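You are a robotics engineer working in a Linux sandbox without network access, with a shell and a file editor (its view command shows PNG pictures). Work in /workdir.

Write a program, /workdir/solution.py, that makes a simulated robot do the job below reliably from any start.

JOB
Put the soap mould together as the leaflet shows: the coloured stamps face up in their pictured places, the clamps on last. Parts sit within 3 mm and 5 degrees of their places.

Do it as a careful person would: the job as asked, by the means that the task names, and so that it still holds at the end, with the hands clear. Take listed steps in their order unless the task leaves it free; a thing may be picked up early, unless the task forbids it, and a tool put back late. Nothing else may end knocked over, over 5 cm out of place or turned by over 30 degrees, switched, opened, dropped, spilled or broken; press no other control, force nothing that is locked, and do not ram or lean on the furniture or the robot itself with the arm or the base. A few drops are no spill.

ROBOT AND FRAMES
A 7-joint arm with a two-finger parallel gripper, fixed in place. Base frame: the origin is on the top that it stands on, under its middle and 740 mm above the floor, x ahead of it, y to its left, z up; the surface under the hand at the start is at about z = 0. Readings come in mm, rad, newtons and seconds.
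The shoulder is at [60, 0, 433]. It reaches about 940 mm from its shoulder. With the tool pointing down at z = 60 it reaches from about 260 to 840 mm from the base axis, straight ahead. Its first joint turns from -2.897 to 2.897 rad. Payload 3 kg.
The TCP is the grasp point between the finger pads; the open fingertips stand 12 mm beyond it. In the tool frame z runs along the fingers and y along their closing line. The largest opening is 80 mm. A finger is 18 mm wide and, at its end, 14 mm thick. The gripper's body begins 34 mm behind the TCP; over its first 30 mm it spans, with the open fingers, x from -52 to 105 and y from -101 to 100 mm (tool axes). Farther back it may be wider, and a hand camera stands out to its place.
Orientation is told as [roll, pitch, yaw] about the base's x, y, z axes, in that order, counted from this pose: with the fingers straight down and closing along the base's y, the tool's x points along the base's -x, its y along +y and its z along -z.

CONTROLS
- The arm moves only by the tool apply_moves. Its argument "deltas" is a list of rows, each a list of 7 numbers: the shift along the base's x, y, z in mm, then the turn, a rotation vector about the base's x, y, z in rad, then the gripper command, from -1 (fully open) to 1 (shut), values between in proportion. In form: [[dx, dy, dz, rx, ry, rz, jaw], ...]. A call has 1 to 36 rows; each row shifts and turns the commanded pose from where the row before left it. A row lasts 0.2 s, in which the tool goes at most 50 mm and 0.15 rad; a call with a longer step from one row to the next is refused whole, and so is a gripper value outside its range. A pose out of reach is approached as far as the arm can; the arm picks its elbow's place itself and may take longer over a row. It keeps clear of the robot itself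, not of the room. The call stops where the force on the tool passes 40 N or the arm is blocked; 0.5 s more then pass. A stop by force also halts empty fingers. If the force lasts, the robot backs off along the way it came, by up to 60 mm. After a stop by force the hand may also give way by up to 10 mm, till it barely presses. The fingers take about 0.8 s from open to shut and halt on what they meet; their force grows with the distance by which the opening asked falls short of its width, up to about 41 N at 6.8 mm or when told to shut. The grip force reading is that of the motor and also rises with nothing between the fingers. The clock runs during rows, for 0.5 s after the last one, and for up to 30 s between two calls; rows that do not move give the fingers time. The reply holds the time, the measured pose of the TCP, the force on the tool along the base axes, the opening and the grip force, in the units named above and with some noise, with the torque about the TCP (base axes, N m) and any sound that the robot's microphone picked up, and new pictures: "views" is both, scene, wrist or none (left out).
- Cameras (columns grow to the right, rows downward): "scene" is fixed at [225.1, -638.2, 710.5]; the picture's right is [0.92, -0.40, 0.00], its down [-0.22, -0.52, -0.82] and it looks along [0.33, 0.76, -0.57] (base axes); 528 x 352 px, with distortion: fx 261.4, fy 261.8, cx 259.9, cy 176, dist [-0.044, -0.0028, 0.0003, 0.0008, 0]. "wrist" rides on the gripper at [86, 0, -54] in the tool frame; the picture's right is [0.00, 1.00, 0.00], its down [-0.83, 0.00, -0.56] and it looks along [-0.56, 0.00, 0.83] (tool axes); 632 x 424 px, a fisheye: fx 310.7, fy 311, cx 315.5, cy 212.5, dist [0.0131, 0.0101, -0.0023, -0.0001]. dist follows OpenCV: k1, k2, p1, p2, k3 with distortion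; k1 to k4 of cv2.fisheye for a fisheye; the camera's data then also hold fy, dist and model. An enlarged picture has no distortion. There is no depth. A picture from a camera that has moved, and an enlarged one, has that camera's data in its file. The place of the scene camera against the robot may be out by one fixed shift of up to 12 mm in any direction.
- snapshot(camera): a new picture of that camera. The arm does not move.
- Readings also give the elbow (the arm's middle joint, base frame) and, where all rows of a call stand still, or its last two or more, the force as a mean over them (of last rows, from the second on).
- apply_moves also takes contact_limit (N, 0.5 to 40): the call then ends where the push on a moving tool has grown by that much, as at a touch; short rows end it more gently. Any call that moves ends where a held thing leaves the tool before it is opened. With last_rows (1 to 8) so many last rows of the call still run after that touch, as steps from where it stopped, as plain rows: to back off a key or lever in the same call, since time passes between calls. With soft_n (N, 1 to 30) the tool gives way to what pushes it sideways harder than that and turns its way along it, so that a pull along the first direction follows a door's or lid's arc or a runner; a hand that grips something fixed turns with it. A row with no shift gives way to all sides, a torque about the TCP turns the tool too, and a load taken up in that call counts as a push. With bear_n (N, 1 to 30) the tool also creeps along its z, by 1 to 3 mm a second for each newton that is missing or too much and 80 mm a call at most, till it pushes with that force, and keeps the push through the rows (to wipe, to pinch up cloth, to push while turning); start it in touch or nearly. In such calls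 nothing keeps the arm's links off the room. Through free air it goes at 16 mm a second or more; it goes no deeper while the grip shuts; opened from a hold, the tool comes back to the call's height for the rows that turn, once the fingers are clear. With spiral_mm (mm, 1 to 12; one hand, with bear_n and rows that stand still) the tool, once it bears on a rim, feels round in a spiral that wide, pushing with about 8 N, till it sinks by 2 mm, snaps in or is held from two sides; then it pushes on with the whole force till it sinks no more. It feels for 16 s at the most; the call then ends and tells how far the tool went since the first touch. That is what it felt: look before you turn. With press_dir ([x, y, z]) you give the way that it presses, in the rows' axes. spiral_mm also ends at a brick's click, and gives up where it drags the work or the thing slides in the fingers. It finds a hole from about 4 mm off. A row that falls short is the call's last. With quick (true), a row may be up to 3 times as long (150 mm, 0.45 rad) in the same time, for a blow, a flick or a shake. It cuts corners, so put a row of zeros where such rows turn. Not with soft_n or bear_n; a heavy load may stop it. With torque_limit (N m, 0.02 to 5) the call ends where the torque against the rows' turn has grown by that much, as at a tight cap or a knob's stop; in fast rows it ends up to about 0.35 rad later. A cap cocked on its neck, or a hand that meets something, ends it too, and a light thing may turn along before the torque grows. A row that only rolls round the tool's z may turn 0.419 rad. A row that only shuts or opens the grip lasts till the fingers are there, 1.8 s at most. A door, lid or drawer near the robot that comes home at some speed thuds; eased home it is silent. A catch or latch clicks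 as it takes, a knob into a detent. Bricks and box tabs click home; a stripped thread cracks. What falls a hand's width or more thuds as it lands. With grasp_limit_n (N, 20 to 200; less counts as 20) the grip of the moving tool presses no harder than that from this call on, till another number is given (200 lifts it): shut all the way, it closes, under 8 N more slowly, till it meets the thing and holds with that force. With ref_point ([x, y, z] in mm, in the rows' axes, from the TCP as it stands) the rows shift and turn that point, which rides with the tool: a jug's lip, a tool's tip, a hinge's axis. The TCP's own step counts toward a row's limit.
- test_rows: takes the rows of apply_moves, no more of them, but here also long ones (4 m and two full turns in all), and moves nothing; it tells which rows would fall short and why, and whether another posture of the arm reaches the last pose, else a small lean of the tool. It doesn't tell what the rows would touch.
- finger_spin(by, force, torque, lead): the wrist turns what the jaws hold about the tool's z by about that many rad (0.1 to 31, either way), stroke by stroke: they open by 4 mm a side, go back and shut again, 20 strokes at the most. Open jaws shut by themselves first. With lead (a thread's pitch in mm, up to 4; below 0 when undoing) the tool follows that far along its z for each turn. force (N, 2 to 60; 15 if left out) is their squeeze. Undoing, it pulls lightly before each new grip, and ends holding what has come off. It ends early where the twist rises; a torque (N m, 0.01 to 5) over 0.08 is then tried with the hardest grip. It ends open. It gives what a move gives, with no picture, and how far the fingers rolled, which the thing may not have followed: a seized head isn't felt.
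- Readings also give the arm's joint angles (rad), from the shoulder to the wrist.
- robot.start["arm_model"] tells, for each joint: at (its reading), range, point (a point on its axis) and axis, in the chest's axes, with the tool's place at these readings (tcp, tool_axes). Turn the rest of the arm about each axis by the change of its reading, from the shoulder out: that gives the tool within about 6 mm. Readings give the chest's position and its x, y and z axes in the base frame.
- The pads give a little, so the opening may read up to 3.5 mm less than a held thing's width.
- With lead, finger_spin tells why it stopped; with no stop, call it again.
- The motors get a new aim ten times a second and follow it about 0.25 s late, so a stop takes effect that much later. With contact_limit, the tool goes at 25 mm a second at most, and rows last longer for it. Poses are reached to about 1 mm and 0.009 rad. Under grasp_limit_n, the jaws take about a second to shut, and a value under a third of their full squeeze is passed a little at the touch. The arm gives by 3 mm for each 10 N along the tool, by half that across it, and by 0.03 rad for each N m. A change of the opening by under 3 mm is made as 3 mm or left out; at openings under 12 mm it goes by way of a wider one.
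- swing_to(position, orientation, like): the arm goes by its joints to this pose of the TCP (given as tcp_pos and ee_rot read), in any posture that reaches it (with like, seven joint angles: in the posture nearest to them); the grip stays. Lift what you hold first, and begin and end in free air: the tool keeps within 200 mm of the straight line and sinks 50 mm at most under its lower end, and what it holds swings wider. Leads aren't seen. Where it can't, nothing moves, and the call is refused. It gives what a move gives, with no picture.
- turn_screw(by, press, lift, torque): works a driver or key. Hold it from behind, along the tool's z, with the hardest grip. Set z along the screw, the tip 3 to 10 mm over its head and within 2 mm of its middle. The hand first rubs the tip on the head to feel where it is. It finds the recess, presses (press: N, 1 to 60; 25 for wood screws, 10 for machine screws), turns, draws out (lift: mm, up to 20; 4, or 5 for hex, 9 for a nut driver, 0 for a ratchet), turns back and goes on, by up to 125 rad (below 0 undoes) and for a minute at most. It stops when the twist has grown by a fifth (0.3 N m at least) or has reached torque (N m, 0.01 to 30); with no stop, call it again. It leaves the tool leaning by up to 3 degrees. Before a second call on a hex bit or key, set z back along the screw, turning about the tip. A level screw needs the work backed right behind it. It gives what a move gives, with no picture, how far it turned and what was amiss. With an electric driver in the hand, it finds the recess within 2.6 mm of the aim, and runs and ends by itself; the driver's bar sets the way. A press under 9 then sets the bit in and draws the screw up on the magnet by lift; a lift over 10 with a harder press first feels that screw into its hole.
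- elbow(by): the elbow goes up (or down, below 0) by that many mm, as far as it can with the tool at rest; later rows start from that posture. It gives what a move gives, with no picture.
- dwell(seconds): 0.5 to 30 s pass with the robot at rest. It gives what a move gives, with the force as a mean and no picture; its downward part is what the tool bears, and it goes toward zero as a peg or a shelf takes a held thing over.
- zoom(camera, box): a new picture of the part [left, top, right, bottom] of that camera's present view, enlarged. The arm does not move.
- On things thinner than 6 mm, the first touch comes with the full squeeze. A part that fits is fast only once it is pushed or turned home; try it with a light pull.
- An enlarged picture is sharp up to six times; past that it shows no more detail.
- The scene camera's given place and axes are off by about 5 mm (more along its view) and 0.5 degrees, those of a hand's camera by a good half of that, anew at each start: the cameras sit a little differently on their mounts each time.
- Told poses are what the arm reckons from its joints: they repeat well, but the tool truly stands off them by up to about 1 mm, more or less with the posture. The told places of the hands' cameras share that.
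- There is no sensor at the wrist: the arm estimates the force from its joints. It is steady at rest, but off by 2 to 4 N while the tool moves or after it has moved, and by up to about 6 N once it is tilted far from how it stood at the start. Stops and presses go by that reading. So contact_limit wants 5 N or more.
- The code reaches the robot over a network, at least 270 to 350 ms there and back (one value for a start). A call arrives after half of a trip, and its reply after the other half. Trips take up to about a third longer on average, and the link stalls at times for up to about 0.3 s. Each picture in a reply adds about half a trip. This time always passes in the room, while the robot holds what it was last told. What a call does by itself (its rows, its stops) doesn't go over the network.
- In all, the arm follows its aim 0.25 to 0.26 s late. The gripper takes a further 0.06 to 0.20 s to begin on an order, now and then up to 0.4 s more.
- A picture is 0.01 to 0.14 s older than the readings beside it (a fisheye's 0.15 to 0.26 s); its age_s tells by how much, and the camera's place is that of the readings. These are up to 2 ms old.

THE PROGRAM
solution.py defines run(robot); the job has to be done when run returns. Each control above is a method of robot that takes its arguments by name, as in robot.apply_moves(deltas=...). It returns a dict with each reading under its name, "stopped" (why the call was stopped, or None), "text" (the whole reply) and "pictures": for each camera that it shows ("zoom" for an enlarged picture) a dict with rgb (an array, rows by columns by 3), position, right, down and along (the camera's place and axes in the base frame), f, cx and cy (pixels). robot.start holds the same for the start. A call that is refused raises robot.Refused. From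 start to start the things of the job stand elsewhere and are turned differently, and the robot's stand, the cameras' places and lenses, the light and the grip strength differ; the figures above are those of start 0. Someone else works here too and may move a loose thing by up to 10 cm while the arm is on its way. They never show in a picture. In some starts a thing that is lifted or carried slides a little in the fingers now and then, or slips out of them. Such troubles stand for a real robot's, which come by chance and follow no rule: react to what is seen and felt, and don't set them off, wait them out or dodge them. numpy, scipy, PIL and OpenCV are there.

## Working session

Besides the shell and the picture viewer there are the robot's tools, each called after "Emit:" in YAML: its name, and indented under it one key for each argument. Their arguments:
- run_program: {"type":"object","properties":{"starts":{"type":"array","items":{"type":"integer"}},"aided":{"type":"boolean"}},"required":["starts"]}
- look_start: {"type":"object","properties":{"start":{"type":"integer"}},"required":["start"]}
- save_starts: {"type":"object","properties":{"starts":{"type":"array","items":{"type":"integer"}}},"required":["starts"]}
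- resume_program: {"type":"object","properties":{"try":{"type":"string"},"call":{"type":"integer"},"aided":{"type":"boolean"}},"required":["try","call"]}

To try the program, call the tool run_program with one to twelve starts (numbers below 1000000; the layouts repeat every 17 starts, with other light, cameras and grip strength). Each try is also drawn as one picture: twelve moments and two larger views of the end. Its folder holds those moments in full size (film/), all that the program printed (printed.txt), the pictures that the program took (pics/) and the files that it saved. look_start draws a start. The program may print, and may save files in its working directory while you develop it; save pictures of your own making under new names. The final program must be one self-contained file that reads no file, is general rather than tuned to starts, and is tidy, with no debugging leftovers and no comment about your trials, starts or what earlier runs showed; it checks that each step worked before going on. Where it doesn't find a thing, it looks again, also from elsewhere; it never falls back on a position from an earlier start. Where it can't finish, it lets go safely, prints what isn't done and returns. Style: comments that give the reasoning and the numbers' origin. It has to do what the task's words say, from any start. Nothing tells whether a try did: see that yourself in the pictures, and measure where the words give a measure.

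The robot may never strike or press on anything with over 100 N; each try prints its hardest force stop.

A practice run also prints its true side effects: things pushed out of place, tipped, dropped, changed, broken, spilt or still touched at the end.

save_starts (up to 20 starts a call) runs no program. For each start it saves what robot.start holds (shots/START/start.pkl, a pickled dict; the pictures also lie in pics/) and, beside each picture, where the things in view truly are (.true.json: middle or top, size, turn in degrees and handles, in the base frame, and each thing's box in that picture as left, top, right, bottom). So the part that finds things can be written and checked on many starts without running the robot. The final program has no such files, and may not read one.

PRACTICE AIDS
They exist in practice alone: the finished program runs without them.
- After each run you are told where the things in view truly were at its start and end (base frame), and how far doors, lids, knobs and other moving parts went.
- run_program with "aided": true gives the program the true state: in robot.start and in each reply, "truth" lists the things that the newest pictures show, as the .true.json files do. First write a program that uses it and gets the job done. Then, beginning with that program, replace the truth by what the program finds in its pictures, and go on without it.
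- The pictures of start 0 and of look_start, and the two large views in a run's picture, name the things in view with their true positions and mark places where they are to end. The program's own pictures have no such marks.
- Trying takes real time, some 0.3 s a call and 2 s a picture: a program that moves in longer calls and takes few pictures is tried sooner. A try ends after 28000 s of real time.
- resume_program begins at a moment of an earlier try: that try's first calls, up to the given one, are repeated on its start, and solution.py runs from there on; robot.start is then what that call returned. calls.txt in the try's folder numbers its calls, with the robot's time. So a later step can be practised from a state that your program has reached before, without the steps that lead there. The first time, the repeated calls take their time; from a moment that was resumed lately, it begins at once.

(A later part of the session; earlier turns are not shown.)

```bash
cd /workdir && cat src/50_work.py src/30_arm.py src/95_debug.py
```

```text
# ---------------------------------------------------------------- the hand and its eye

TOUCH = 9.0            # N: above the force reading's own wander, and too little to harm anything
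PUSH = 20.0            # N: twice what the base weighs
SINK = .3              # mm a row while feeling for a touch
HOVER = 7.0            # mm between a held part and its seat's rim while both are measured
SURE = .45             # the least share of its edges that a part shows from close by


class Trouble(Exception):
    """A step did not work out; the part is tried afresh."""


class Hand:
    """Looks, travels and keeps track of what the fingers hold."""

    def __init__(self, robot):
        self.robot, self.arm = robot, Arm(robot)
        self.camera, self.room = Camera(), Room()
        mount = inverse(self.arm.pose) @ View(robot.start['pictures']['wrist'], self.camera).told
        self.planner = Planner(self.arm.model, self.room, mount)
        self.held, self.grip = None, None
        self.way = None                  # the way out, while the hand is down among the things
        self.clues = []                  # (kind, colour, where to look) for things that were lost from sight
        self.held_at = None              # where the held part was last known to be in the fingers

    def _view(self, picture):
        # The fingers are drawn a little large, but not towards each other, where a held part's edges are.
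        return View(picture, self.camera, (finger_boxes(self.arm.width + 7).grown(2) + HAND_BODY).at(self.arm.pose))

    def look(self):
        return self._view(NOTE(self.robot.snapshot(camera='wrist'))['pictures']['wrist'])

    def enlarge(self, view, points):
        """An enlarged picture of the part of the view that holds these points, by six times at most."""
        height, width = view.rgb.shape[:2]
        pixels = view.project(points)
        half = np.clip(np.ptp(pixels, axis=0).max() / 2 + 14, width / 12, height / 2 - 1)
        middle = np.clip((pixels.min(0) + pixels.max(0)) / 2, half, np.array([width, height]) - half)
        box = [int(value) for value in (*(middle - half), *(middle + half))]
        return self._view(self.robot.zoom(camera='wrist', box=box)['pictures']['zoom'])

    def look_at(self, points, height, twists=(0, 180, 90, -90), aside=0):
        vantage = self.planner.vantage(points, height, twists, aside)
        if not vantage:
            raise Trouble('no place to look from')
        self.travel(*vantage)
        return self.look()

    def body(self):
        hand = hand_boxes(self.arm.width)
        return hand + self.held.shape.hull.at(self.held.local) if self.held else hand

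    def travel(self, target, joints):
        """Swings to a pose in free air: directly, or else by way of higher ones."""
        arm = self.arm

        def aloft(tool):
            radius, bearing = polar(tool[:3, 3])
            high = pose(from_polar(np.clip(radius, 400, 600), bearing, 420), tool[:3, :3])
            return high, arm.model.solve(high)

        self.withdraw()
        obstacles = self.planner.obstacles(self.held)
        # The robot refuses a long swing out of a cramped or flipped posture, but takes it in short parts.
        # Those keep to the way that was checked, so they need less room.
        for stride, floor, margin in ((7, 95, 12), (.5, 95, 12), (.5, 20, 5)):
            here, there = aloft(arm.pose), aloft(target)
            halfway = aloft(arm.model.forward((arm.joints + joints) / 2)[0])
            for via in ([], [halfway], [there], [here], [here, halfway, there]):
                stops = via + [(target, joints)]
                postures = [arm.joints] + [posture for _, posture in stops]
                if all(posture is not None for posture in postures) and all(
                        self.planner.swing_is_clear(a, b, self.body(), obstacles, floor, margin) for a, b in zip(postures, postures[1:])):
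                    try:
                        for stop in stops:
                            self.check(arm.swing(*stop, stride))
                        return
                    except self.robot.Refused:
                        LOG('  refused', stride, arm.joints, stop[1], arm.pose[:3, 3], stop[0][:3, 3])
            up = shifted(arm.aim, [0, 0, max(0, 300 - arm.aim[2, 3])])
            out = pose([*aloft(up)[0][:2, 3], up[2, 3]], up[:3, :3])
            for path in ([up, out], [out]):
                steps = [step for a, b in zip([arm.aim] + path, path) for step in between(a, b, 20)]
                if all(self.body().at(step).gap(obstacles, 6) > 5 for step in steps):
                    arm.move(*path)
                    self.check()
                    break
        raise Trouble('no clear way')

    def check(self, stopped=None):
        """Raises the trouble, if the last move was stopped or has lost what the fingers held."""
        part, here = self.held, self.arm.pose[:3, 3]
        if part and self.arm.width < self.grip.width - min(4, self.grip.width / 2):
            self.held = None
            self.forget(part)
            if np.linalg.norm((here - self.held_at)[:2]) > 150:
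                self.clues += [(part.kind, part.colour, spot) for spot in (self.held_at, (self.held_at + here) / 2)]
            self.arm.set_opening(self.grip.width + 2 * ROOM_TO_LEAVE)
            raise Trouble(f'the {part.name} slipped out')
        self.held_at = here
        if stopped:
            raise Trouble(stopped)

    def forget(self, part):
        self.clues.append((part.kind, part.colour, part.pose[:3, 3]))
        part.ride(None)
        self.room.things, self.room.forgotten = self.room.without(part), self.room.forgotten[-5:] + [part]

    def descend(self, way):
        """Comes down a way from free air to its last corner, slowly once the fingers are near the things."""
        self.travel(way.poses[-1], way.joints)
        self.way = way
        self.check(self.arm.move(*way.poses[-2:0:-1], step=14))

    def withdraw(self):
        """Goes straight up from wherever the hand is, and on along the way out."""
        way, self.way = self.way, None
        if way:
            rise = way.poses[1][2, 3] - self.arm.aim[2, 3]
            if rise > 1:
                self.check(self.arm.move(shifted(self.arm.aim, [0, 0, rise]), step=9))
            self.check(self.arm.move(*way.poses[2:]))

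    def settle_on(self, target):
        """The arm ignores turns under half a degree, so it comes to the pose from a wider turn and from above."""
        aside = pose(target[:3, 3] + [0, 0, 4], turn(2, 1.5 * DEG) @ target[:3, :3])
        self.check(self.arm.move(aside, aside, target, target, step=12))

    def feel_down(self, tool, sway=.65, lever=np.inf):
        """Sinks slowly to the pose, circling about it, till something bears.  Returns why it was stopped, or None.

        The arm ignores steps under 1 mm: only with a step sideways does it sink by less, and so touch softly.
        Wider circles, and turns that move the end of a lever as much, find a groove that is not quite where it was seen.
        """
        heights = np.arange(self.arm.aim[2, 3] - tool[2, 3], 0, -SINK)
        angles = np.arange(len(heights)) * 2 * math.asin(min(.6 / sway, .9))
        circles = [pose(tool[:3, 3] + [sway * math.cos(angle), sway * math.sin(angle), height],
                        turn(2, sway / lever * math.sin(.6 * angle)) @ tool[:3, :3]) for angle, height in zip(angles, heights)]
        stopped = self.arm.follow(circles + [tool], contact_limit=TOUCH)
        self.check()
        return stopped
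# ---------------------------------------------------------------- the arm

TOOL_DOWN = np.diag([-1.0, 1.0, -1.0])     # the tool's axes at roll = pitch = yaw = 0
FULL_OPENING = 80.0
SHOULDER = np.array([60.0, 0.0, 433.0])
JOINT_MARGIN = 0.04                        # rad kept from every joint's stop
ROLL_MARGIN = 0.15                         # the robot does not work round the last joint's stop as this model does


def tool_pose(position, yaw, pitch=0.0, roll=0.0):
    """At pitch 0 the camera looks along the yaw and 56 degrees down; more pitch steepens its view."""
    return pose(position, turn(2, yaw) @ turn(1, pitch) @ turn(0, roll) @ TOOL_DOWN)


def between(start, end, step=40.0, turn_step=.14):
    """Evenly spaced poses on the straight way, the start left out."""
    shift = end[:3, 3] - start[:3, 3]
    spin = to_rotvec(end[:3, :3] @ start[:3, :3].T)
    count = max(1, math.ceil(np.linalg.norm(shift) / step), math.ceil(np.linalg.norm(spin) / turn_step))
    return [pose(start[:3, 3] + shift * part, from_rotvec(spin * part) @ start[:3, :3])
            for part in np.arange(1, count + 1) / count]


def polar(position):
    """Distance and bearing from the first joint's axis."""
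    x, y = position[0] - SHOULDER[0], position[1] - SHOULDER[1]
    return math.hypot(x, y), math.atan2(y, x)


def from_polar(radius, bearing, height):
    return np.array([SHOULDER[0] + radius * math.cos(bearing), SHOULDER[1] + radius * math.sin(bearing), height])


class Kinematics:
    """The arm's model, to choose postures and to tell what is within reach."""

    def __init__(self, start):
        model = start['arm_model']
        chest = pose(start['chest position'], np.array(start['chest axes']).T)
        self.at, self.range = np.array(model['at']), np.array(model['range'])
        self.points = apply(chest, model['point'])
        self.axes = unit(np.array(model['axis']) @ chest[:3, :3].T)
        left, _, right = np.linalg.svd(np.array(model['tool_axes']).T)
        self.tool = chest @ pose(model['tcp'], left @ right)

    def forward(self, joints):
        """The tool's pose, and a point on each joint's axis with that axis."""
        frame, points, axes = np.eye(4), [], []
        for point, axis, angle in zip(self.points, self.axes, joints - self.at):
            points.append(frame[:3, :3] @ point + frame[:3, 3])
            axes.append(frame[:3, :3] @ axis)
            rotation = from_rotvec(axis * angle)
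            frame = frame @ pose(point - rotation @ point, rotation)
        return frame @ self.tool, np.array(points), np.array(axes)

    def solve(self, tool, guess=None):
        """Joint angles for the pose with the elbow up, or None if it is out of reach."""
        if guess is None:
            bearing = polar(apply(tool, [0, 0, -200]))[1]
            heading = tool[:3, 1]
            twist = wrap(math.atan2(-heading[0], heading[1]) - bearing - 45 * DEG) + 45 * DEG
            guess = [bearing, .4, 0, 2.0, 0, .8, -twist]
        joints = np.array(guess, float)
        low, high = self.range.T + [[JOINT_MARGIN], [-JOINT_MARGIN]]
        for _ in range(40):
            now, points, axes = self.forward(joints)
            # 200 mm is the tool's length: it makes turns comparable with shifts.
            miss = np.r_[tool[:3, 3] - now[:3, 3], 200 * to_rotvec(tool[:3, :3] @ now[:3, :3].T)]
            if np.linalg.norm(miss) < .5:
                return joints if low[6] + ROLL_MARGIN < joints[6] < high[6] - ROLL_MARGIN else None
            slope = np.c_[np.cross(axes, now[:3, 3] - points), 200 * axes].T
            # The third and fifth joints take the arm out of its upright plane: they are used sparingly.
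            ease = np.array([1, 1, .1, 1, .3, 1, 1])
            for _ in range(2):
                step = ease * (slope.T @ np.linalg.solve((slope * ease) @ slope.T + 30 * np.eye(6), miss))
                ease[((joints <= low) & (step < 0)) | ((joints >= high) & (step > 0))] = 0
            moved = np.clip(joints + step * min(1, .5 / abs(step).max()), low, high)
            if abs(moved - joints).max() < 2e-4:
                break
            joints = moved
        return None


class Arm:
    """Moves the tool through absolute poses and keeps the latest readings."""

    def __init__(self, robot):
        self.robot = robot
        self.model = Kinematics(robot.start)
        self.opening = FULL_OPENING          # as asked; the reading is self.width
        self._note(robot.start)
        self.aim = self.pose

    def _note(self, reply):
        self.reply = reply
        NOTE(reply)
        self.pose = pose(reply['tcp_pos'], Rotation.from_euler('xyz', reply['ee_rot']).as_matrix() @ TOOL_DOWN)
        self.width = reply['width']
        self.force = np.array(reply.get('mean force', reply['ft_force']))
        self.joints = np.array(reply['joint angles'])

    def _rows(self, poses, start):
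        jaw = 1 - 2 * self.opening / FULL_OPENING
        return [[*map(float, b[:3, 3] - a[:3, 3]), *map(float, to_rotvec(b[:3, :3] @ a[:3, :3].T)), float(jaw)]
                for a, b in zip([start] + poses, poses)]

    def follow(self, poses, **options):
        """Goes through the poses, one a row.  Returns why it was stopped, or None."""
        for first in range(0, len(poses), 36):
            chunk = poses[first:first + 36]
            self._note(self.robot.apply_moves(deltas=self._rows(chunk, self.aim), **options))
            self.aim = chunk[-1]
            miss = twist_between(self.aim, self.pose)
            short = np.linalg.norm(miss[:3]) > 6 or np.linalg.norm(miss[3:]) > 3 * DEG
            why = self.reply['stopped'] or (short and 'the arm fell short')
            if why:
                self.aim = self.pose
                return why
        return None

    def move(self, *targets, step=25.0, **options):
        """Straight from each pose to the next, `step` mm a row."""
        return self.follow([row for a, b in zip((self.aim,) + targets, targets) for row in between(a, b, step)], **options)

    def swing(self, target, joints, stride):
        """Goes by the joints to the posture, in parts of so many rad at most.  Returns why it was stopped, or None."""
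        start, count = self.joints, math.ceil(abs(joints - self.joints).max() / stride + 1e-9)
        for k in range(1, count + 1):
            posture = start + (joints - start) * k / count
            tool = target if k == count else self.model.forward(posture)[0]
            angles = Rotation.from_matrix(tool[:3, :3] @ TOOL_DOWN).as_euler('xyz')
            self._note(self.robot.swing_to(position=tool[:3, 3].tolist(), orientation=angles.tolist(), like=posture.tolist()))
            self.aim = self.pose if self.reply['stopped'] else tool
            if self.reply['stopped']:
                return self.reply['stopped']
        return None

    def set_opening(self, opening, **options):
        self.opening = float(np.clip(opening, 0, FULL_OPENING))
        return self.follow([self.aim] * 3, **options)




np.set_printoptions(precision=1,suppress=True,linewidth=170)
_L=[]; VERBOSE=0
def LOG(*a):
    _L.append(' '.join(str(x) for x in a)); open('log.txt','a').write(_L[-1]+'\n')
_print=print
def print(*a):
    LOG('!!',*a); _print(str(' '.join(map(str,a)))[:110])
def TW(a,b): return twist_between(a,b)*[1,1,1,57.3,57.3,57.3]
_N=[0]
def SAVE(view,probes,k=1.5):
    im=cv2.resize(view.rgb,None,fx=k,fy=k,interpolation=cv2.INTER_CUBIC)
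    for p in probes:
        if p.view is view:
            for q,a in zip(view.project(apply(p.thing.pose,p.points)),p.agreed):
                cv2.circle(im,tuple(int(round(((x+.5)*k-.5)*8)) for x in q),8,(0,255,0) if a>.25 else (255,0,0),-1,cv2.LINE_AA,3)
    _N[0]+=1; cv2.imwrite(f'm{_N[0]}.jpg',im[...,::-1]); _L and open('log.txt','a').write(f'[m{_N[0]}]')
import pickle
_D=[0]
def DUMP(tag,a,*views):
    T=a.room.things; _D[0]+=1
    pickle.dump(dict(tag=tag,things=[(t.kind,t.colour,t.pose,None if t.carrier is None else 'base' if t.carrier is a.base else 'arm') for t in T],
        places=[T.index(p.part) if p.part in T else -1 for p in a.places],offset=a.camera.offset,table=a.camera.table,pose=a.arm.pose,aim=a.arm.aim,way=a.way and vars(a.way),width=a.arm.width,
        joints=a.arm.joints,grip=a.grip and dict(vars(a.grip)),outline=a.room.outline,walls=vars(a.room.walls),start={k:v for k,v in a.robot.start.items() if k!='pictures'},mount=a.planner.mount,
        views=[({**v.lens,'rgb':cv2.imencode('.png',v.rgb)[1]},vars(v.screen)) for v in views]),open(f'd{_D[0]}.pkl','wb'))
    open('log.txt','a').write(f'[d{_D[0]}]')
_T=[None]
def NOTE(r):
    if r.get('truth') and r.get('pictures'): _T[0]=r['truth']
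    if 'thud' in r.get('text','') or r.get('sound'): LOG('  SOUND',r.get('sound'),r['t'])
    if r.get('stopped') and 'as much as was asked' not in r['stopped']: LOG('  STOP',r['stopped'][:90],np.array(r['tcp_pos']))
    return r
def TRUE(a,part):
    c=[t for t in _T[0] or [] if part.name.split()[0] in t['name'].replace('mould ','').replace('dark ','') or part.kind in t['name'] and not part.colour]
    if c:
        t=min(c,key=lambda t:np.linalg.norm(t['centre']-part.pose[:3,3])); d=(t['centre']-part.pose[:3,3])@part.pose[:3,:3]
        LOG('    true-est',d,f"tilt {t.get('tilt',0)} est {np.degrees(np.arccos(min(1,abs(part.pose[2,2])))):.1f}")
```

```bash
cd /workdir && cat src/20_vision.py
```

```text
# ---------------------------------------------------------------- pictures

class Camera:
    """How a camera truly sits against its told place, in its own axes."""

    def __init__(self):
        self.offset = np.eye(4)
        self.table = None                        # the table's colour as this camera sees it


class View:
    """One picture, with the means to project into it."""

    def __init__(self, picture, camera, screen=None):
        self.camera, self.lens, self.rgb = camera, picture, picture['rgb']
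        self.screen = screen or Boxes()          # parts of the robot that stand in the picture
        left, _, right = np.linalg.svd(np.array([picture[k] for k in ('right', 'down', 'along')], float).T)
        self.told = pose(picture['position'], left @ right)
        self.error = np.eye(4)                   # what the arm's reckoning is off by, for this picture
        # Logarithms make an edge in shade as strong as one in the light.
        self.log = np.log(cv2.GaussianBlur(self.rgb.astype(np.float32), (0, 0), 0.7) + 20)

    @property
    def frame(self):
        return self.told @ self.error @ self.camera.offset

    @property
    def eye(self):
        return self.frame[:3, 3]

    def project(self, points):
        """Pixel positions; points outside the lens's field get positions outside the picture."""
        local = apply(inverse(self.frame), points)
        x, y, z = local[..., 0], local[..., 1], local[..., 2]
        model, k = self.lens.get('model'), self.lens.get('dist')
        side = np.hypot(x, y) + 1e-9
        if model == 'fisheye':
            angle = np.arctan2(side, z)
            square = np.minimum(angle, 1.3) ** 2
            scale = angle * (1 + square * (k[0] + square * (k[1] + square * (k[2] + square * k[3])))) / side
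            scale = np.where(angle < 1.1, scale, 10 / side)     # the picture's corners are black
            x, y = x * scale, y * scale
        else:
            z = np.maximum(z, side / 3)
            x, y = x / z, y / z
            if model == 'radial':
                square = np.minimum(x * x + y * y, 2.5)
                scale = 1 + square * (k[0] + square * (k[1] + square * k[4]))
                x, y = (x * scale + 2 * k[2] * x * y + k[3] * (square + 2 * x * x),
                        y * scale + 2 * k[3] * x * y + k[2] * (square + 2 * y * y))
        # A plain picture's cx and cy count from its corner, an enlarged one's from its first pixel's middle.
        return np.stack([self.lens['f'] * x + self.lens['cx'],
                         self.lens.get('fy', self.lens['f']) * y + self.lens['cy']], -1) - (.5 if model else 0)

    def holds(self, pixels, margin=2):
        height, width = self.rgb.shape[:2]
        return ((pixels > margin) & (pixels < np.array([width, height]) - 1 - margin)).all(-1)

    def shows(self, points, blockers):
        seen = self.holds(self.project(points))
        seen[seen] = ~(blockers + self.screen).hide(self.eye, points[seen])
        return seen


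def sample(image, pixels):
    """Bilinear values of an image at an array of pixel positions."""
    flat = pixels.reshape(-1, 2).astype(np.float32)
    count = len(flat)
    rows = np.zeros((count // 1024 + 1, 1024, 2), np.float32)      # remap takes no very long rows
    rows.reshape(-1, 2)[:count] = flat
    values = cv2.remap(image, rows, None, cv2.INTER_LINEAR, borderMode=cv2.BORDER_REPLICATE)
    return values.reshape((-1,) + image.shape[2:])[:count].reshape(pixels.shape[:-1] + image.shape[2:])


# ---------------------------------------------------------------- colours
# A colour is (log red - log green, log green - log blue, log green).  Counted from the table's
# colour it hardly depends on the light or the camera.  For each material: middle and spread.
MATERIALS = {
    'table': ((0, 0, -.1), (.02, .035, .35)),
    'wood': ((.15, .02, -.4), (.03, .045, .3)),
    'rest': ((.08, -.03, -.7), (.025, .04, .25)),
    'dark': ((.07, -.1, -.9), (.03, .05, .25)),
    'white': ((-.1, -.26, -.05), (.04, .07, .35)),
    'pink': ((.3, -.46, -.25), (.1, .08, .35)),
    'orange': ((.35, .23, -.3), (.06, .11, .35)),
    'yellow': ((0, .48, .1), (.04, .16, .35)),
    'green': ((-.48, -.02, 0), (.12, .08, .35)),
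    'purple': ((.07, -.74, -.5), (.06, .12, .35)),
    'blue': ((-.45, -.64, -.3), (.12, .1, .35)),
}
# Shade makes the three browns look like each other: (material, what it may look like, how likely on an
# upright face and on a top).  A rest's top is full of dark slots.
SHADED = (('wood', 'rest', .7, .2), ('wood', 'dark', .45, .1), ('rest', 'dark', .7, .7), ('dark', 'rest', .6, .3))


def colours_of(log):
    return np.stack([log[..., 0] - log[..., 1], log[..., 1] - log[..., 2], log[..., 1]], -1)


def table_colour(views):
    """The commonest warm colour in the pictures; floor, walls and paper are greyer than that."""
    colours = np.concatenate([colours_of(view.log[::4, ::4]).reshape(-1, 3) for view in views])
    colours = colours[colours[:, 1] > .23]
    counts, reds, greens = np.histogram2d(colours[:, 0], colours[:, 1], 60, [(-.15, .45), (.2, .8)])
    i, j = np.unravel_index(cv2.GaussianBlur(counts, (0, 0), 1.5).argmax(), counts.shape)
    near = np.hypot(colours[:, 0] - reds[i] - .005, colours[:, 1] - greens[j] - .005) < .04
    return np.median(colours[near], 0)


def likenesses(log, table):
    """For each material, how well (0 to 1) it explains the pixels against the material that does so best."""
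    colours = colours_of(log) - table
    misfit = {name: (((colours - np.float32(middle)) / np.float32(spread)) ** 2).sum(-1)
              for name, (middle, spread) in MATERIALS.items()}
    least = np.minimum(np.min(list(misfit.values()), 0), 12)     # beyond 3.5 sigma it is none of them
    return {name: np.exp(.5 * (least - value)) for name, value in misfit.items()}


def in_shade(like, material, top=False):
    """The likeness to a material, allowing for shade."""
    return np.max([like[material]] + [chances[top] * like[other] for name, other, *chances in SHADED if name == material], 0)


# ---------------------------------------------------------------- fitting models to edges

EDGE_STEP = 0.5        # px between the samples of a profile across an edge
EDGE_FLOOR = 0.011     # log contrast per px that grain and wood figure reach by themselves


class EdgeProbe:
    """Contrast profiles across the edges that one view should show of one thing."""

    def __init__(self, thing, view, blockers, reach, spacing=9):
        self.thing, self.view = thing, view
        self.count = 0
        points, along, edge = self._choose_points(blockers, spacing)
        if not len(points):
            return
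        self.count, self.points, self.edge = len(points), points, edge
        world = apply(thing.pose, points)
        self.pixels = view.project(world)
        slopes = np.stack([view.project(world + .1 * axis) - self.pixels for axis in np.eye(3)], -1) / .1
        tangent = unit((slopes @ (along @ thing.pose[:3, :3].T)[..., None])[..., 0])
        self.normal = tangent[:, ::-1] * [1, -1]
        self.slope = (self.normal[:, None] @ slopes)[:, 0]           # px across the edge per mm
        self.scale = np.linalg.norm(self.slope, axis=1)
        # From close by a rounded edge is many pixels wide, so it is sampled more coarsely.
        self.step = EDGE_STEP * np.clip(self.scale / 3, 1, 4)[:, None]
        span = math.ceil(np.clip(np.median((reach * self.scale + 1.5) / self.step[:, 0]), 6, 120))
        self.offsets = np.arange(-span, span + 1) * self.step
        across = np.arange(-span - 3, span + 4) * self.step
        grid = (self.pixels[:, None, None] + across[:, :, None, None] * self.normal[:, None, None]
                + np.linspace(-.4, .4, 5)[:, None] * spacing * tangent[:, None, None])
        profile = sample(view.log, grid).mean(2)
        profile = (profile[:, :-2] + 2 * profile[:, 1:-1] + profile[:, 2:]) / 4
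        change = (profile[:, 4:] - profile[:, :-4]) / (4 * EDGE_STEP)
        # Wood on wood often differs in hue alone, so hue counts double.
        grey = change.mean(2, keepdims=True)
        self.contrast = np.sqrt(grey[..., 0] ** 2 + 4 * ((change - grey) ** 2).mean(2))
        # On the logarithms a blurred step would seem to lie towards its dark side.
        self.steepness = self.contrast * np.exp(profile.mean(2))[:, 2:-2]
        # A stamp's own edges have its colour on one side; those of its pocket, close by, have not.
        self.own = np.ones(self.contrast.shape)
        if thing.colour:
            like = likenesses(profile, view.camera.table)[thing.colour]
            self.own = .15 + .85 * np.maximum(like[:, 4:], like[:, :-4])
        # The points of one edge share their errors, so a long edge counts as a few only.
        self.share = 1 / np.sqrt(np.maximum(1, np.bincount(edge)[edge] / 3))

    def _choose_points(self, blockers, spacing):
        shape, frame, view = self.thing.shape, self.thing.pose, self.view
        eye = apply(inverse(frame), view.eye)
        start, end = shape.edge_ends[:, 0], shape.edge_ends[:, 1]
        length = np.linalg.norm(end - start, axis=1)
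        direction = (end - start) / length[:, None]
        nearest = start + direction * np.clip(((eye - start) * direction).sum(1), 0, length)[:, None]
        step = np.maximum(np.linalg.norm(nearest - eye, axis=1), 40) * spacing / view.lens['f']
        counts = np.maximum(1, ((length - 2 * shape.rounding) / step).astype(int))
        edge = np.repeat(np.arange(len(counts)), counts)
        part = (np.arange(len(edge)) - (np.cumsum(counts) - counts)[edge] + .5) / counts[edge]
        points = start[edge] + (end - start)[edge] * part[:, None]
        along, faces, sense = direction[edge], shape.edge_faces[edge], shape.edge_sense[edge]
        to_eye = unit(eye - points)
        facing = (faces @ to_eye[..., None])[..., 0]
        sideways = np.linalg.norm(np.cross(to_eye, along), axis=1)
        pixel_length = length[edge] * sideways * view.lens['f'] / np.linalg.norm(eye - points, axis=1)
        # Where an edge runs away from the eye, its points are thinned to an even spacing in the picture.
        strides = np.cumsum(np.minimum(pixel_length / counts[edge] / spacing * 1.3, 1))
        # Of a face that is seen at a glancing angle only the outline counts: its inner edge is faint and close to that.
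        outline = (sense > 0) & (facing.min(1) <= 0) & (facing.max(1) > 0)
        keep = ((outline | (facing.min(1) > .12)) & (np.diff(np.floor(strides + .5), prepend=0) > 0)
                & (sideways > .1) & (pixel_length > .8 * spacing))
        # A rounded edge shows where the sight line grazes it, or else along its crown.
        crown = unit(faces.sum(1))
        graze = unit(np.cross(to_eye, along))
        graze *= np.sign((graze * crown).sum(1))[:, None]
        outward = np.where(outline[:, None], graze, crown)
        clear = points + .4 * crown
        points = points + shape.rounding * (sense > 0)[:, None] * (outward - faces.sum(1))
        keep[keep] = view.holds(view.project(apply(frame, points[keep])), 5)
        keep[keep] = view.shows(apply(frame, clear[keep]), blockers + self.thing.boxes)
        return points[keep], along[keep], edge[keep]

    def jacobian(self, frame, world):
        """Pixels across each edge per twist of a frame that carries the points."""
        slope = self.slope @ frame[:3, :3]
        return np.c_[slope, np.cross(apply(inverse(frame), world), slope)]

    def peaks(self, count=4):
        """Offsets and strengths (0 to 1) of the clearest steps in each profile."""
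        before, middle, after = self.steepness[:, :-2], self.steepness[:, 1:-1], self.steepness[:, 2:]
        height = (self.contrast * (self.contrast > EDGE_FLOOR) * self.own)[:, 1:-1] * (middle >= before) * (middle > after)
        best = np.argsort(-height, axis=1)[:, :count]
        fraction = (before - after) / (2 * np.minimum(before - 2 * middle + after, -1e-9))
        offset = np.take_along_axis(self.offsets[:, 1:-1] + self.step * fraction.clip(-1, 1), best, 1)
        height = np.take_along_axis(height, best, 1)
        # Sharpening rings a strong edge with weak ones; they count for little.
        return offset, height / (height + 2 * EDGE_FLOOR) * np.sqrt(height / (height[:, :1] + 1e-9))


class Unknown:
    """A pose that a fit may change, and how far (one sigma for each twist axis) it may be off."""

    def __init__(self, owner, field, sigma):
        self.owner, self.field, self.sigma = owner, field, np.maximum(sigma, 1e-6)
        self.prior = self.value

    @property
    def value(self):
        return getattr(self.owner, self.field)

    def move(self, twist):
        setattr(self.owner, self.field, nudged(self.value, twist))


def fit(things, views, unknowns, others=(), reaches=(4, 1.5, .8)):
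    """Moves the unknowns till the things' edges lie on those in the views.

    reaches: how far (mm) to search for the edges, round by round.  Returns the last probes.
    """
    index = {id(unknown.owner): 6 * n for n, unknown in enumerate(unknowns)}
    stiffness = np.concatenate([unknown.sigma for unknown in unknowns]) ** -2.0
    probes = []
    for reach in reaches:
        probes = []
        for thing in things:
            blockers = boxes_of(t for t in (*things, *others) if t is not thing)
            probes += [EdgeProbe(thing, view, blockers, reach) for view in views]
        probes = [probe for probe in probes if probe.count]
        if not probes:
            break
        rows = []
        for probe in probes:
            world, view = apply(probe.thing.pose, probe.points), probe.view
            block = np.zeros((probe.count, len(stiffness)))
            moving = [(thing, thing.pose, 1) for thing in (probe.thing, probe.thing.carrier) if thing]
            for owner, frame, sign in moving + [(view.camera, view.frame, -1), (view, view.told @ view.error, -1)]:
                if id(owner) in index:
                    block[:, index[id(owner)]:index[id(owner)] + 6] = sign * probe.jacobian(frame, world)
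            rows.append(block)
        jacobian = np.concatenate(rows)
        offset, strength = (np.concatenate(part) for part in zip(*(probe.peaks() for probe in probes)))
        scale = np.concatenate([probe.scale for probe in probes])
        share = np.concatenate([probe.share for probe in probes])
        noise = np.hypot(.35, .12 * scale)             # px: the picture's and the model's own error
        drift = np.concatenate([twist_between(unknown.prior, unknown.value) for unknown in unknowns])
        twist = np.zeros(len(stiffness))
        # The gate narrows step by step, so that each point settles on the step that agrees with the rest.
        for gate in np.geomspace(reach / 2, reach / 12, 10):
            width = np.hypot(gate * scale, noise)[:, None]
            miss = offset - (jacobian @ twist)[:, None]
            belief = strength * np.exp(-.5 * (miss / width) ** 2)
            best = belief.argmax(1)[:, None]
            weight = np.take_along_axis(belief, best, 1)[:, 0] * share / noise ** 2
            target = np.take_along_axis(offset, best, 1)[:, 0]
            twist = np.linalg.solve(jacobian.T @ (weight[:, None] * jacobian) + np.diag(stiffness),
                                    jacobian.T @ (weight * target) - stiffness * drift)
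        for n, unknown in enumerate(unknowns):
            unknown.move(twist[6 * n:6 * n + 6])
        miss = offset - (jacobian @ twist)[:, None]
        agreed = (strength * (abs(miss) < 2.5 * noise[:, None])).max(1)
        best = (strength * np.exp(-.5 * (miss / (2 * noise[:, None])) ** 2)).argmax(1)[:, None]
        bounds = np.cumsum([probe.count for probe in probes])[:-1]
        for probe, part, left in zip(probes, np.split(agreed, bounds),
                                     np.split(np.take_along_axis(miss, best, 1)[:, 0], bounds)):
            probe.agreed, probe.miss = part, left
    return probes


def agreement(thing, probes):
    """The share (0 to 1) of the thing's visible edges that a fit has found."""
    probes = [probe for probe in probes if probe.thing is thing]
    if sum(probe.count for probe in probes) < 8:
        return 0.0
    # Each direction of edges has a say of its own: else the long ones would outvote a plank's ends.
    direction = np.concatenate([abs(np.diff(thing.shape.edge_ends[probe.edge], axis=1)[:, 0]).argmax(1) for probe in probes])
    share = np.concatenate([probe.share for probe in probes])
    return np.average(np.concatenate([probe.agreed for probe in probes]),
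                      weights=share / np.sqrt(np.bincount(direction, share)[direction] + 3))


def refine(thing, views, others, reaches):
    """Fits one thing and returns the agreement.  Unless it is free, it only slides and turns on what it stands on."""
    level, shift = (abs(thing.pose[2, :3]) < .7) * (not thing.free), reaches[0] / 2
    spin = min(shift / thing.shape.size.max() * 2, .06)
    sigma = np.r_[np.where(level | thing.free, shift, .5), np.where(level, .003, spin)]
    return agreement(thing, fit([thing], views, [Unknown(thing, 'local', sigma)], others, reaches))


# ---------------------------------------------------------------- motifs

MOTIF_CONTRAST = .07   # half of what the faintest motif shows against its face


def paleness(stamp, view, points):
    """The raised motif is paler than the stamp's face, in light and shade alike."""
    on_top = np.c_[points, np.full(len(points), np.sign(stamp.pose[2, 2]) * stamp.shape.size[2] / 2)]
    values = sample(view.log, view.project(apply(stamp.pose, on_top)))
    return values.min(1) - values.max(1)


def turn_to_motif(stamp, view):
    """Turns the model of a flat-lying stamp so that its motif is where the picture shows it."""
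    field = np.array(list(itertools.product(np.arange(-20, 21), np.arange(-12, 13))))
    plain = np.percentile(paleness(stamp, view, field), [40, 94])
    face_up = plain[1] - plain[0] > MOTIF_CONTRAST
    if face_up != (stamp.pose[2, 2] > 0):
        stamp.pose = stamp.pose @ pose(rotation=turn(0, math.pi))
    if face_up and stamp.colour in MOTIF_MARKS:
        marks = np.array([(x + dx, s * y) for x, y in MOTIF_MARKS[stamp.colour] for s in (-1, 1) for dx in (-1, 0, 1)])
        if paleness(stamp, view, marks).mean() < paleness(stamp, view, -marks).mean():
            stamp.pose = stamp.pose @ pose(rotation=turn(2, math.pi))
```

```bash
cd /workdir && cat src/15_parts.py; cat tmp/dev.py | head -70
```

```text
# ---------------------------------------------------------------- the parts
# Sizes were measured in enlarged pictures.  A part's x runs along its length,
# and its z is up when it sits in the mould.

THROUGH = (-999, 999)
THIN = 8.0                 # the dividers are thinner than this, all else is thicker
PLAY = 0.4                 # every groove is this much wider than its part, on each side
MOULD_Y = 3.5              # the mould's middle lies behind the base's, away from the label
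COLUMN, ROW = 56.0, 38.0   # pockets stand at x = 0 and +-COLUMN, y = +-ROW
SIDE_Y, END_X, CLAMP_X = 80.0, 88.0, 109.0
POCKET_DEPTH, GROOVE_DEPTH = 3.0, 8.0
SIDE_NOTCH, CLAMP_NOTCH = 10.0, 12.0


def slot(middle, width):
    return middle - width / 2 - PLAY, middle + width / 2 + PLAY


def rectangle(x0, x1, y0, y1, z):
    corners = [(x0, y0, z), (x1, y0, z), (x1, y1, z), (x0, y1, z)]
    return list(zip(corners, corners[1:] + corners[:1]))


def rest_shape(kind, length):
    return Shape((100, length, 20), [THROUGH + slot(y, w) + (SLOT_FLOOR - 10, 99) for y, w in SLOTS[kind]], 0.8)


# The rests' slots run along x: (y, thickness of the part that fits).
SLOTS = {'long rest': ((-96, 12), (-48, 12), (0, 4), (48, 12), (96, 12)),
         'short rest': ((-63, 4), (-21, 4), (21, 12), (63, 12))}
SLOT_FLOOR, SLOT_DEPTH = 6.0, 14.0
REST_OF = {'side': 'long rest', 'clamp': 'long rest', 'long divider': 'long rest', 'end': 'short rest', 'short divider': 'short rest'}
LABEL = (-50, 50, -104.5, -91.5)
SHAPES = {
    'base': Shape((280, 217, 24),
                  [slot(x, 36.4) + slot(MOULD_Y + y, 56.4) + (12 - POCKET_DEPTH, 99)
                   for x in (-COLUMN, 0, COLUMN) for y in (-ROW, ROW)]
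                  + [slot(0, 254) + slot(MOULD_Y + y, 12) + (12 - GROOVE_DEPTH, 99) for y in (-SIDE_Y, SIDE_Y)],
                  0.0, rectangle(*LABEL, 12)),
    'stamp': Shape((56, 36, 11), (), 0.5),      # +x points to the top of its motif
    # The grooves of sides and ends are in the +y face, which looks into the mould.
    'side': Shape((254, 12, 54),
                  [slot(s * END_X, 12) + (1 - PLAY, 99) + THROUGH for s in (-1, 1)]
                  + [slot(s * COLUMN / 2, 4) + (2 - PLAY, 99) + THROUGH for s in (-1, 1)]
                  + [slot(s * CLAMP_X, 12) + THROUGH + (27 - SIDE_NOTCH, 99) for s in (-1, 1)], 0.8),
    'end': Shape((158, 12, 46), [slot(0, 4) + (2 - PLAY, 99) + THROUGH], 0.8),
    'long divider': Shape((172, 4, 46), [slot(s * COLUMN / 2, 4) + THROUGH + (-PLAY, 99) for s in (-1, 1)], 0.8),
    'short divider': Shape((156, 4, 46), [slot(0, 4) + THROUGH + (-99, PLAY)], 0.8),
    'clamp': Shape((208, 12, 28), [slot(s * SIDE_Y, 12) + THROUGH + (-99, CLAMP_NOTCH - 14) for s in (-1, 1)], 0.8),
    'long rest': rest_shape('long rest', 228),
    'short rest': rest_shape('short rest', 162),
    'leaflet': Shape((420, 1, 303)),
}
# The leaflet's sheet against the middle of its foot line: it leans back by 31 degrees.
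LEAFLET_LEAN = pose((0, 78, 131), turn(0, -31 * DEG))
# Its prop comes down 193 mm behind that line; the room between the two is drawn filled.
SHAPES['leaflet'].boxes += Boxes.spanning((-215, 215, 50, 200, 0, 75), (-215, 215, 120, 200, 0, 190)).at(inverse(LEAFLET_LEAN))
MATERIAL_OF = {'base': 'wood', 'side': 'wood', 'end': 'wood', 'clamp': 'dark', 'long divider': 'white',
               'short divider': 'white', 'long rest': 'rest', 'short rest': 'rest', 'leaflet': 'white'}


class Thing:
    """Something in the room whose pose is known or supposed.  It may ride on the base or the arm."""

    def __init__(self, kind, frame, colour=None, free=False):
        self.kind, self.colour = kind, colour
        self.free = free                         # whether it is not known to stand on the table or in a slot
        self.carrier, self.local = None, frame
        self.shape = SHAPES[kind]
        self.material = colour or MATERIAL_OF[kind]
        self.score = 1.0                         # how well the pictures bear it out

    @property
    def pose(self):
        return self.local if self.carrier is None else self.carrier.pose @ self.local

    @pose.setter
    def pose(self, frame):
        self.local = frame if self.carrier is None else inverse(self.carrier.pose) @ frame

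    def ride(self, carrier):
        frame, self.carrier = self.pose, carrier
        self.pose = frame

    @property
    def name(self):
        return f'{self.colour} {self.kind}' if self.colour else self.kind

    @property
    def boxes(self):
        return self.shape.boxes.at(self.pose)

    @property
    def hull(self):
        return self.shape.hull.at(self.pose)


def boxes_of(things):
    return sum((thing.boxes for thing in things), Boxes())


# For each kind: the heights over its seat at which it passes a rim, and the height at which it is let go to slide home.
# Lower down, a held end or divider that is 1 mm off would lever a side over the rim of its groove,
# and the fingers round a clamp would meet the mould's end.
RIMS = {'stamp': ((POCKET_DEPTH,), -.5), 'side': ((GROOVE_DEPTH,), .5), 'end': ((46,), 15.5), 'long divider': ((46,), 15.5),
        'short divider': ((46, 23), 15.5), 'clamp': ((SIDE_NOTCH + CLAMP_NOTCH, CLAMP_NOTCH), 5)}
WAYS_UP = (turn(1, -math.pi / 2), turn(0, math.pi / 2), np.eye(3))      # these bring a part's x, y or z upward
# Three motifs have a top: it is raised at these points (x, +-y) and flat at those opposite.
# The rose, the daisy and the waves look the same either way round.
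MOTIF_MARKS = {'yellow': ((-7, 9), (-9, 8), (-11, 7.5)),        # the pear's belly
               'green': ((19, 2), (20, 2), (21, 1.8)),          # the sprig's top leaf
               'purple': ((12, 4), (15.5, 4), (19, 4))}         # the lavender's upper blossoms


class Place:
    """Where a part fits into a holder, with the seats (in the holder's frame) that it may take there."""

    def __init__(self, holder, kind, seats, colour=None, rims=None):
        self.holder, self.kind, self.seats, self.colour = holder, kind, seats, colour
        self.rims, self.drop = rims or RIMS[kind]
        self.name = f'{colour} {kind}' if colour else kind
        self.part = None
        self.eased = False                       # whether a part was set down for it, to get a better grip
        self.tried = None                        # the target at which a part is, or may be
        self.nudges = 0                          # how often a part was righted here


def leaflet_steps(base):
    """The places in the leaflet's order, step by step.  Seen from the label, +x is right and +y is back."""
    def place(kind, x, y, bottom, yaws, colour=None):
        seats = [pose((x, MOULD_Y + y, 12 + bottom + SHAPES[kind].size[2] / 2), turn(2, yaw * DEG)) for yaw in yaws]
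        if kind == 'end':                        # its groove runs right through, so either edge may be up
            seats.append(seats[0] @ pose(rotation=turn(1, math.pi)))
        return Place(base, kind, seats, colour)

    stamps = [[place('stamp', x, y, -POCKET_DEPTH, [90] if colour in MOTIF_MARKS else [90, -90], colour)
               for x, colour in zip((-COLUMN, 0, COLUMN), colours)]
              for y, colours in ((ROW, ('pink', 'orange', 'yellow')), (-ROW, ('green', 'purple', 'blue')))]
    return stamps + [
        [place('side', 0, s * SIDE_Y, -GROOVE_DEPTH, [90 + s * 90]) for s in (1, -1)],
        [place('end', s * END_X, 0, 0, [s * 90]) for s in (-1, 1)],
        [place('long divider', 0, 0, 0, [0, 180])],
        [place('short divider', s * COLUMN / 2, 0, 0, [90, -90]) for s in (-1, 1)],
        [place('clamp', s * CLAMP_X, 0, 46 - SIDE_NOTCH - CLAMP_NOTCH, [90, -90]) for s in (-1, 1)]]


# ---------------------------------------------------------------- the hand
# Outline in the tool frame (z along the fingers), from the data sheet and
# from enlarged scene pictures of the hand.

CAMERA_BOX = Boxes([93, 0, -66], turn(1, -34.2 * DEG), [14.5, 15, 14.5])
HAND_BODY = (Boxes.spanning((-21, 21, -101, 101, -48, -34), (-32, 32, -104, 104, -128, -48),
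                            (-55, -29, -19, 19, -86, -46), (-46, 46, -94, 46, -200, -113))
             + Boxes([56, 0, -83], turn(1, -23 * DEG), [28, 8, 7]))


def finger_boxes(opening):
    """Pads (18 x 15 mm) and the outward cranks above them."""
    y = opening / 2
    return Boxes.spanning(*[(-x, x, s * (y + y0), s * (y + y1), z0, z1) for s in (-1, 1)
                            for x, y0, y1, z0, z1 in ((9, 0, 15, -7, 12), (9.5, 6, 21, -16, -7),
                                                      (10.5, 10, 27, -34, -16))])



def column(x, radius, bottom, top):
    """Six crossed boxes make a round column on the x axis."""
    return Boxes([[x, 0, (bottom + top) / 2]] * 6, [turn(2, k * 30 * DEG) for k in range(6)],
                 [[radius, radius * math.tan(15 * DEG), (top - bottom) / 2]] * 6)


PLATE = (-200, 146, -130, 215)             # it carries the robot, and overhangs the table from 64 mm up
UNDER_PLATE = Boxes.spanning(PLATE + THROUGH)
# The plate with its pole and its pedestal, and the robot's foot, as wide as the arm keeps off it.
ROBOT = (Boxes.spanning(PLATE + (64, 100), (-195, -135, 142, 202, 100, 1000))
         + column(0, 110, -20, 64) + column(60, 91, 100, 440))

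import glob,json,sys,time,pickle,os
exec(compile(''.join(open(f).read() for f in sorted(glob.glob('/workdir/src/*.py'))),'/workdir/tmp/all.py','exec'))
open('/workdir/tmp/all.py','w').write(''.join(open(f).read() for f in sorted(glob.glob('/workdir/src/*.py'))))
print=_print; LOG=print
np.set_printoptions(precision=2,suppress=True,linewidth=170)
def loadpic(path):
    path=path.replace('.png','')
    d=json.load(open(path+'.json')); d={k:(np.array(v) if isinstance(v,list) else v) for k,v in d.items()}
    d['rgb']=cv2.imread(path+'.png')[...,::-1].copy(); return d
def draw(view,probes,k=1):
    im=cv2.resize(view.rgb,None,fx=k,fy=k,interpolation=cv2.INTER_CUBIC)
    for p in probes:
        if p.view is view:
            for q,a in zip(view.project(apply(p.thing.pose,p.points)),p.agreed):
                cv2.circle(im,tuple(int(round(((x+.5)*k-.5)*8)) for x in q),8,(0,255,0) if a>.25 else (255,0,0),-1,cv2.LINE_AA,3)
    return im
def savemont(ims,cols,path='/workdir/tmp/a.png'):
    H=max(a.shape[0] for a in ims); W=max(a.shape[1] for a in ims)
    ims=[cv2.copyMakeBorder(a,0,H-a.shape[0],0,W-a.shape[1],0) for a in ims]
    while len(ims)%cols: ims.append(ims[0]*0)
    cv2.imwrite(path,np.vstack([np.hstack(ims[i:i+cols]) for i in range(0,len(ims),cols)])[...,::-1])
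def show(T): return f'{T[:3,3]} rpy {np.degrees(Rotation.from_matrix(T[:3,:3]).as_euler("xyz"))}'
CT=pose([86,0,-54],np.array([[0,1,0],[-.8272,0,-.5619],[-.5619,0,.8272]]).T)
def mkview(f,cam,w=80):
    v=View(loadpic(f),cam); v.screen=(finger_boxes(w).grown(2)+HAND_BODY).at(v.told@inverse(CT)); return v
def dims(things,views,U,others=(),reach=1.8,pix=False):
    "joint linear solve for plane offsets (symmetric in x)"
    probes=[]
    for t in things:
        bl=boxes_of(o for o in (*things,*others) if o is not t)
        probes+=[p for p in (EdgeProbe(t,v,bl,reach) for v in views) if p.count]
    idx={id(u.owner):6*n for n,u in enumerate(U)}; N=6*len(U); keys={}; ent=[]; r0=0; rows=[]
    for p in probes:
        w=apply(p.thing.pose,p.points); b=np.zeros((p.count,N)); v=p.view
        for o,f,s in((p.thing,p.thing.pose,1),(v.camera,v.frame,-1),(v,v.told@v.error,-1)):
            if id(o) in idx: b[:,idx[id(o)]:idx[id(o)]+6]=s*p.jacobian(f,w)
        rows.append(b); sl=p.slope@p.thing.pose[:3,:3]; E=p.thing.shape.edge_ends[p.edge]
        for i in range(p.count):
            for k in range(3):
                if E[i,0,k]==E[i,1,k]:
                    c=E[i,0,k]; sg=np.sign(c) if k==0 else 1
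                    ent.append((r0+i,keys.setdefault((p.thing.kind,'xyz'[k],round(c*sg,2)),len(keys)),sl[i,k]*sg))
            if pix and v.lens.get('model'):
                for k in range(2): ent.append((r0+i,keys.setdefault(('pix','uv'[k],0),len(keys)),p.normal[i,k]))
        r0+=p.count
    J=np.zeros((r0,N+len(keys))); J[:,:N]=np.concatenate(rows)
    for r,c,v in ent: J[r,N+c]+=v
    off,st=(np.concatenate(x) for x in zip(*(p.peaks() for p in probes)))
    sc=np.concatenate([p.scale for p in probes]); sh=np.concatenate([p.share for p in probes]); nz=np.hypot(.35,.12*sc)
    K=np.r_[np.concatenate([u.sigma for u in U])**-2.,np.ones(len(keys))*2]; x=np.zeros(J.shape[1])
    dr=np.r_[np.concatenate([twist_between(u.prior,u.value) for u in U]),np.zeros(len(keys))]
    for g in np.geomspace(reach/1.5,.15,15):
        bel=st*np.exp(-.5*((off-(J@x)[:,None])/np.hypot(g*sc,nz)[:,None])**2); b=bel.argmax(1)[:,None]
        w=np.take_along_axis(bel,b,1)[:,0]*sh/nz**2; tg=np.take_along_axis(off,b,1)[:,0]
        x=np.linalg.solve(J.T@(w[:,None]*J)+np.diag(K),J.T@(w*tg)-K*dr)
    last=None
    for k in sorted(keys):
        if k[:2]!=last: print('\n',*k[:2],end=': '); last=k[:2]
        print(f'{k[2]}>{k[2]+x[N+keys[k]]:.2f}',end=' ')
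    print()
    return x[:N].reshape(-1,6)
def survey(n):
    out,tr,st=pickle.load(open(sorted(glob.glob(f'/workdir/runs/*_start{n}/survey.pkl'))[0],'rb'))
    cam=Camera(); vs=[]
    for o in out:
        v=View(o,cam); v.screen=(finger_boxes(80).grown(3)+HAND_BODY).at(v.told@inverse(CT)); vs.append(v)
    return vs,tr,st
def survey2(n):
    out,tr,st=pickle.load(open(sorted(glob.glob(f'/workdir/runs/*_start{n}/survey2.pkl'))[-1],'rb'))
    cam=Camera(); vs=[]
```

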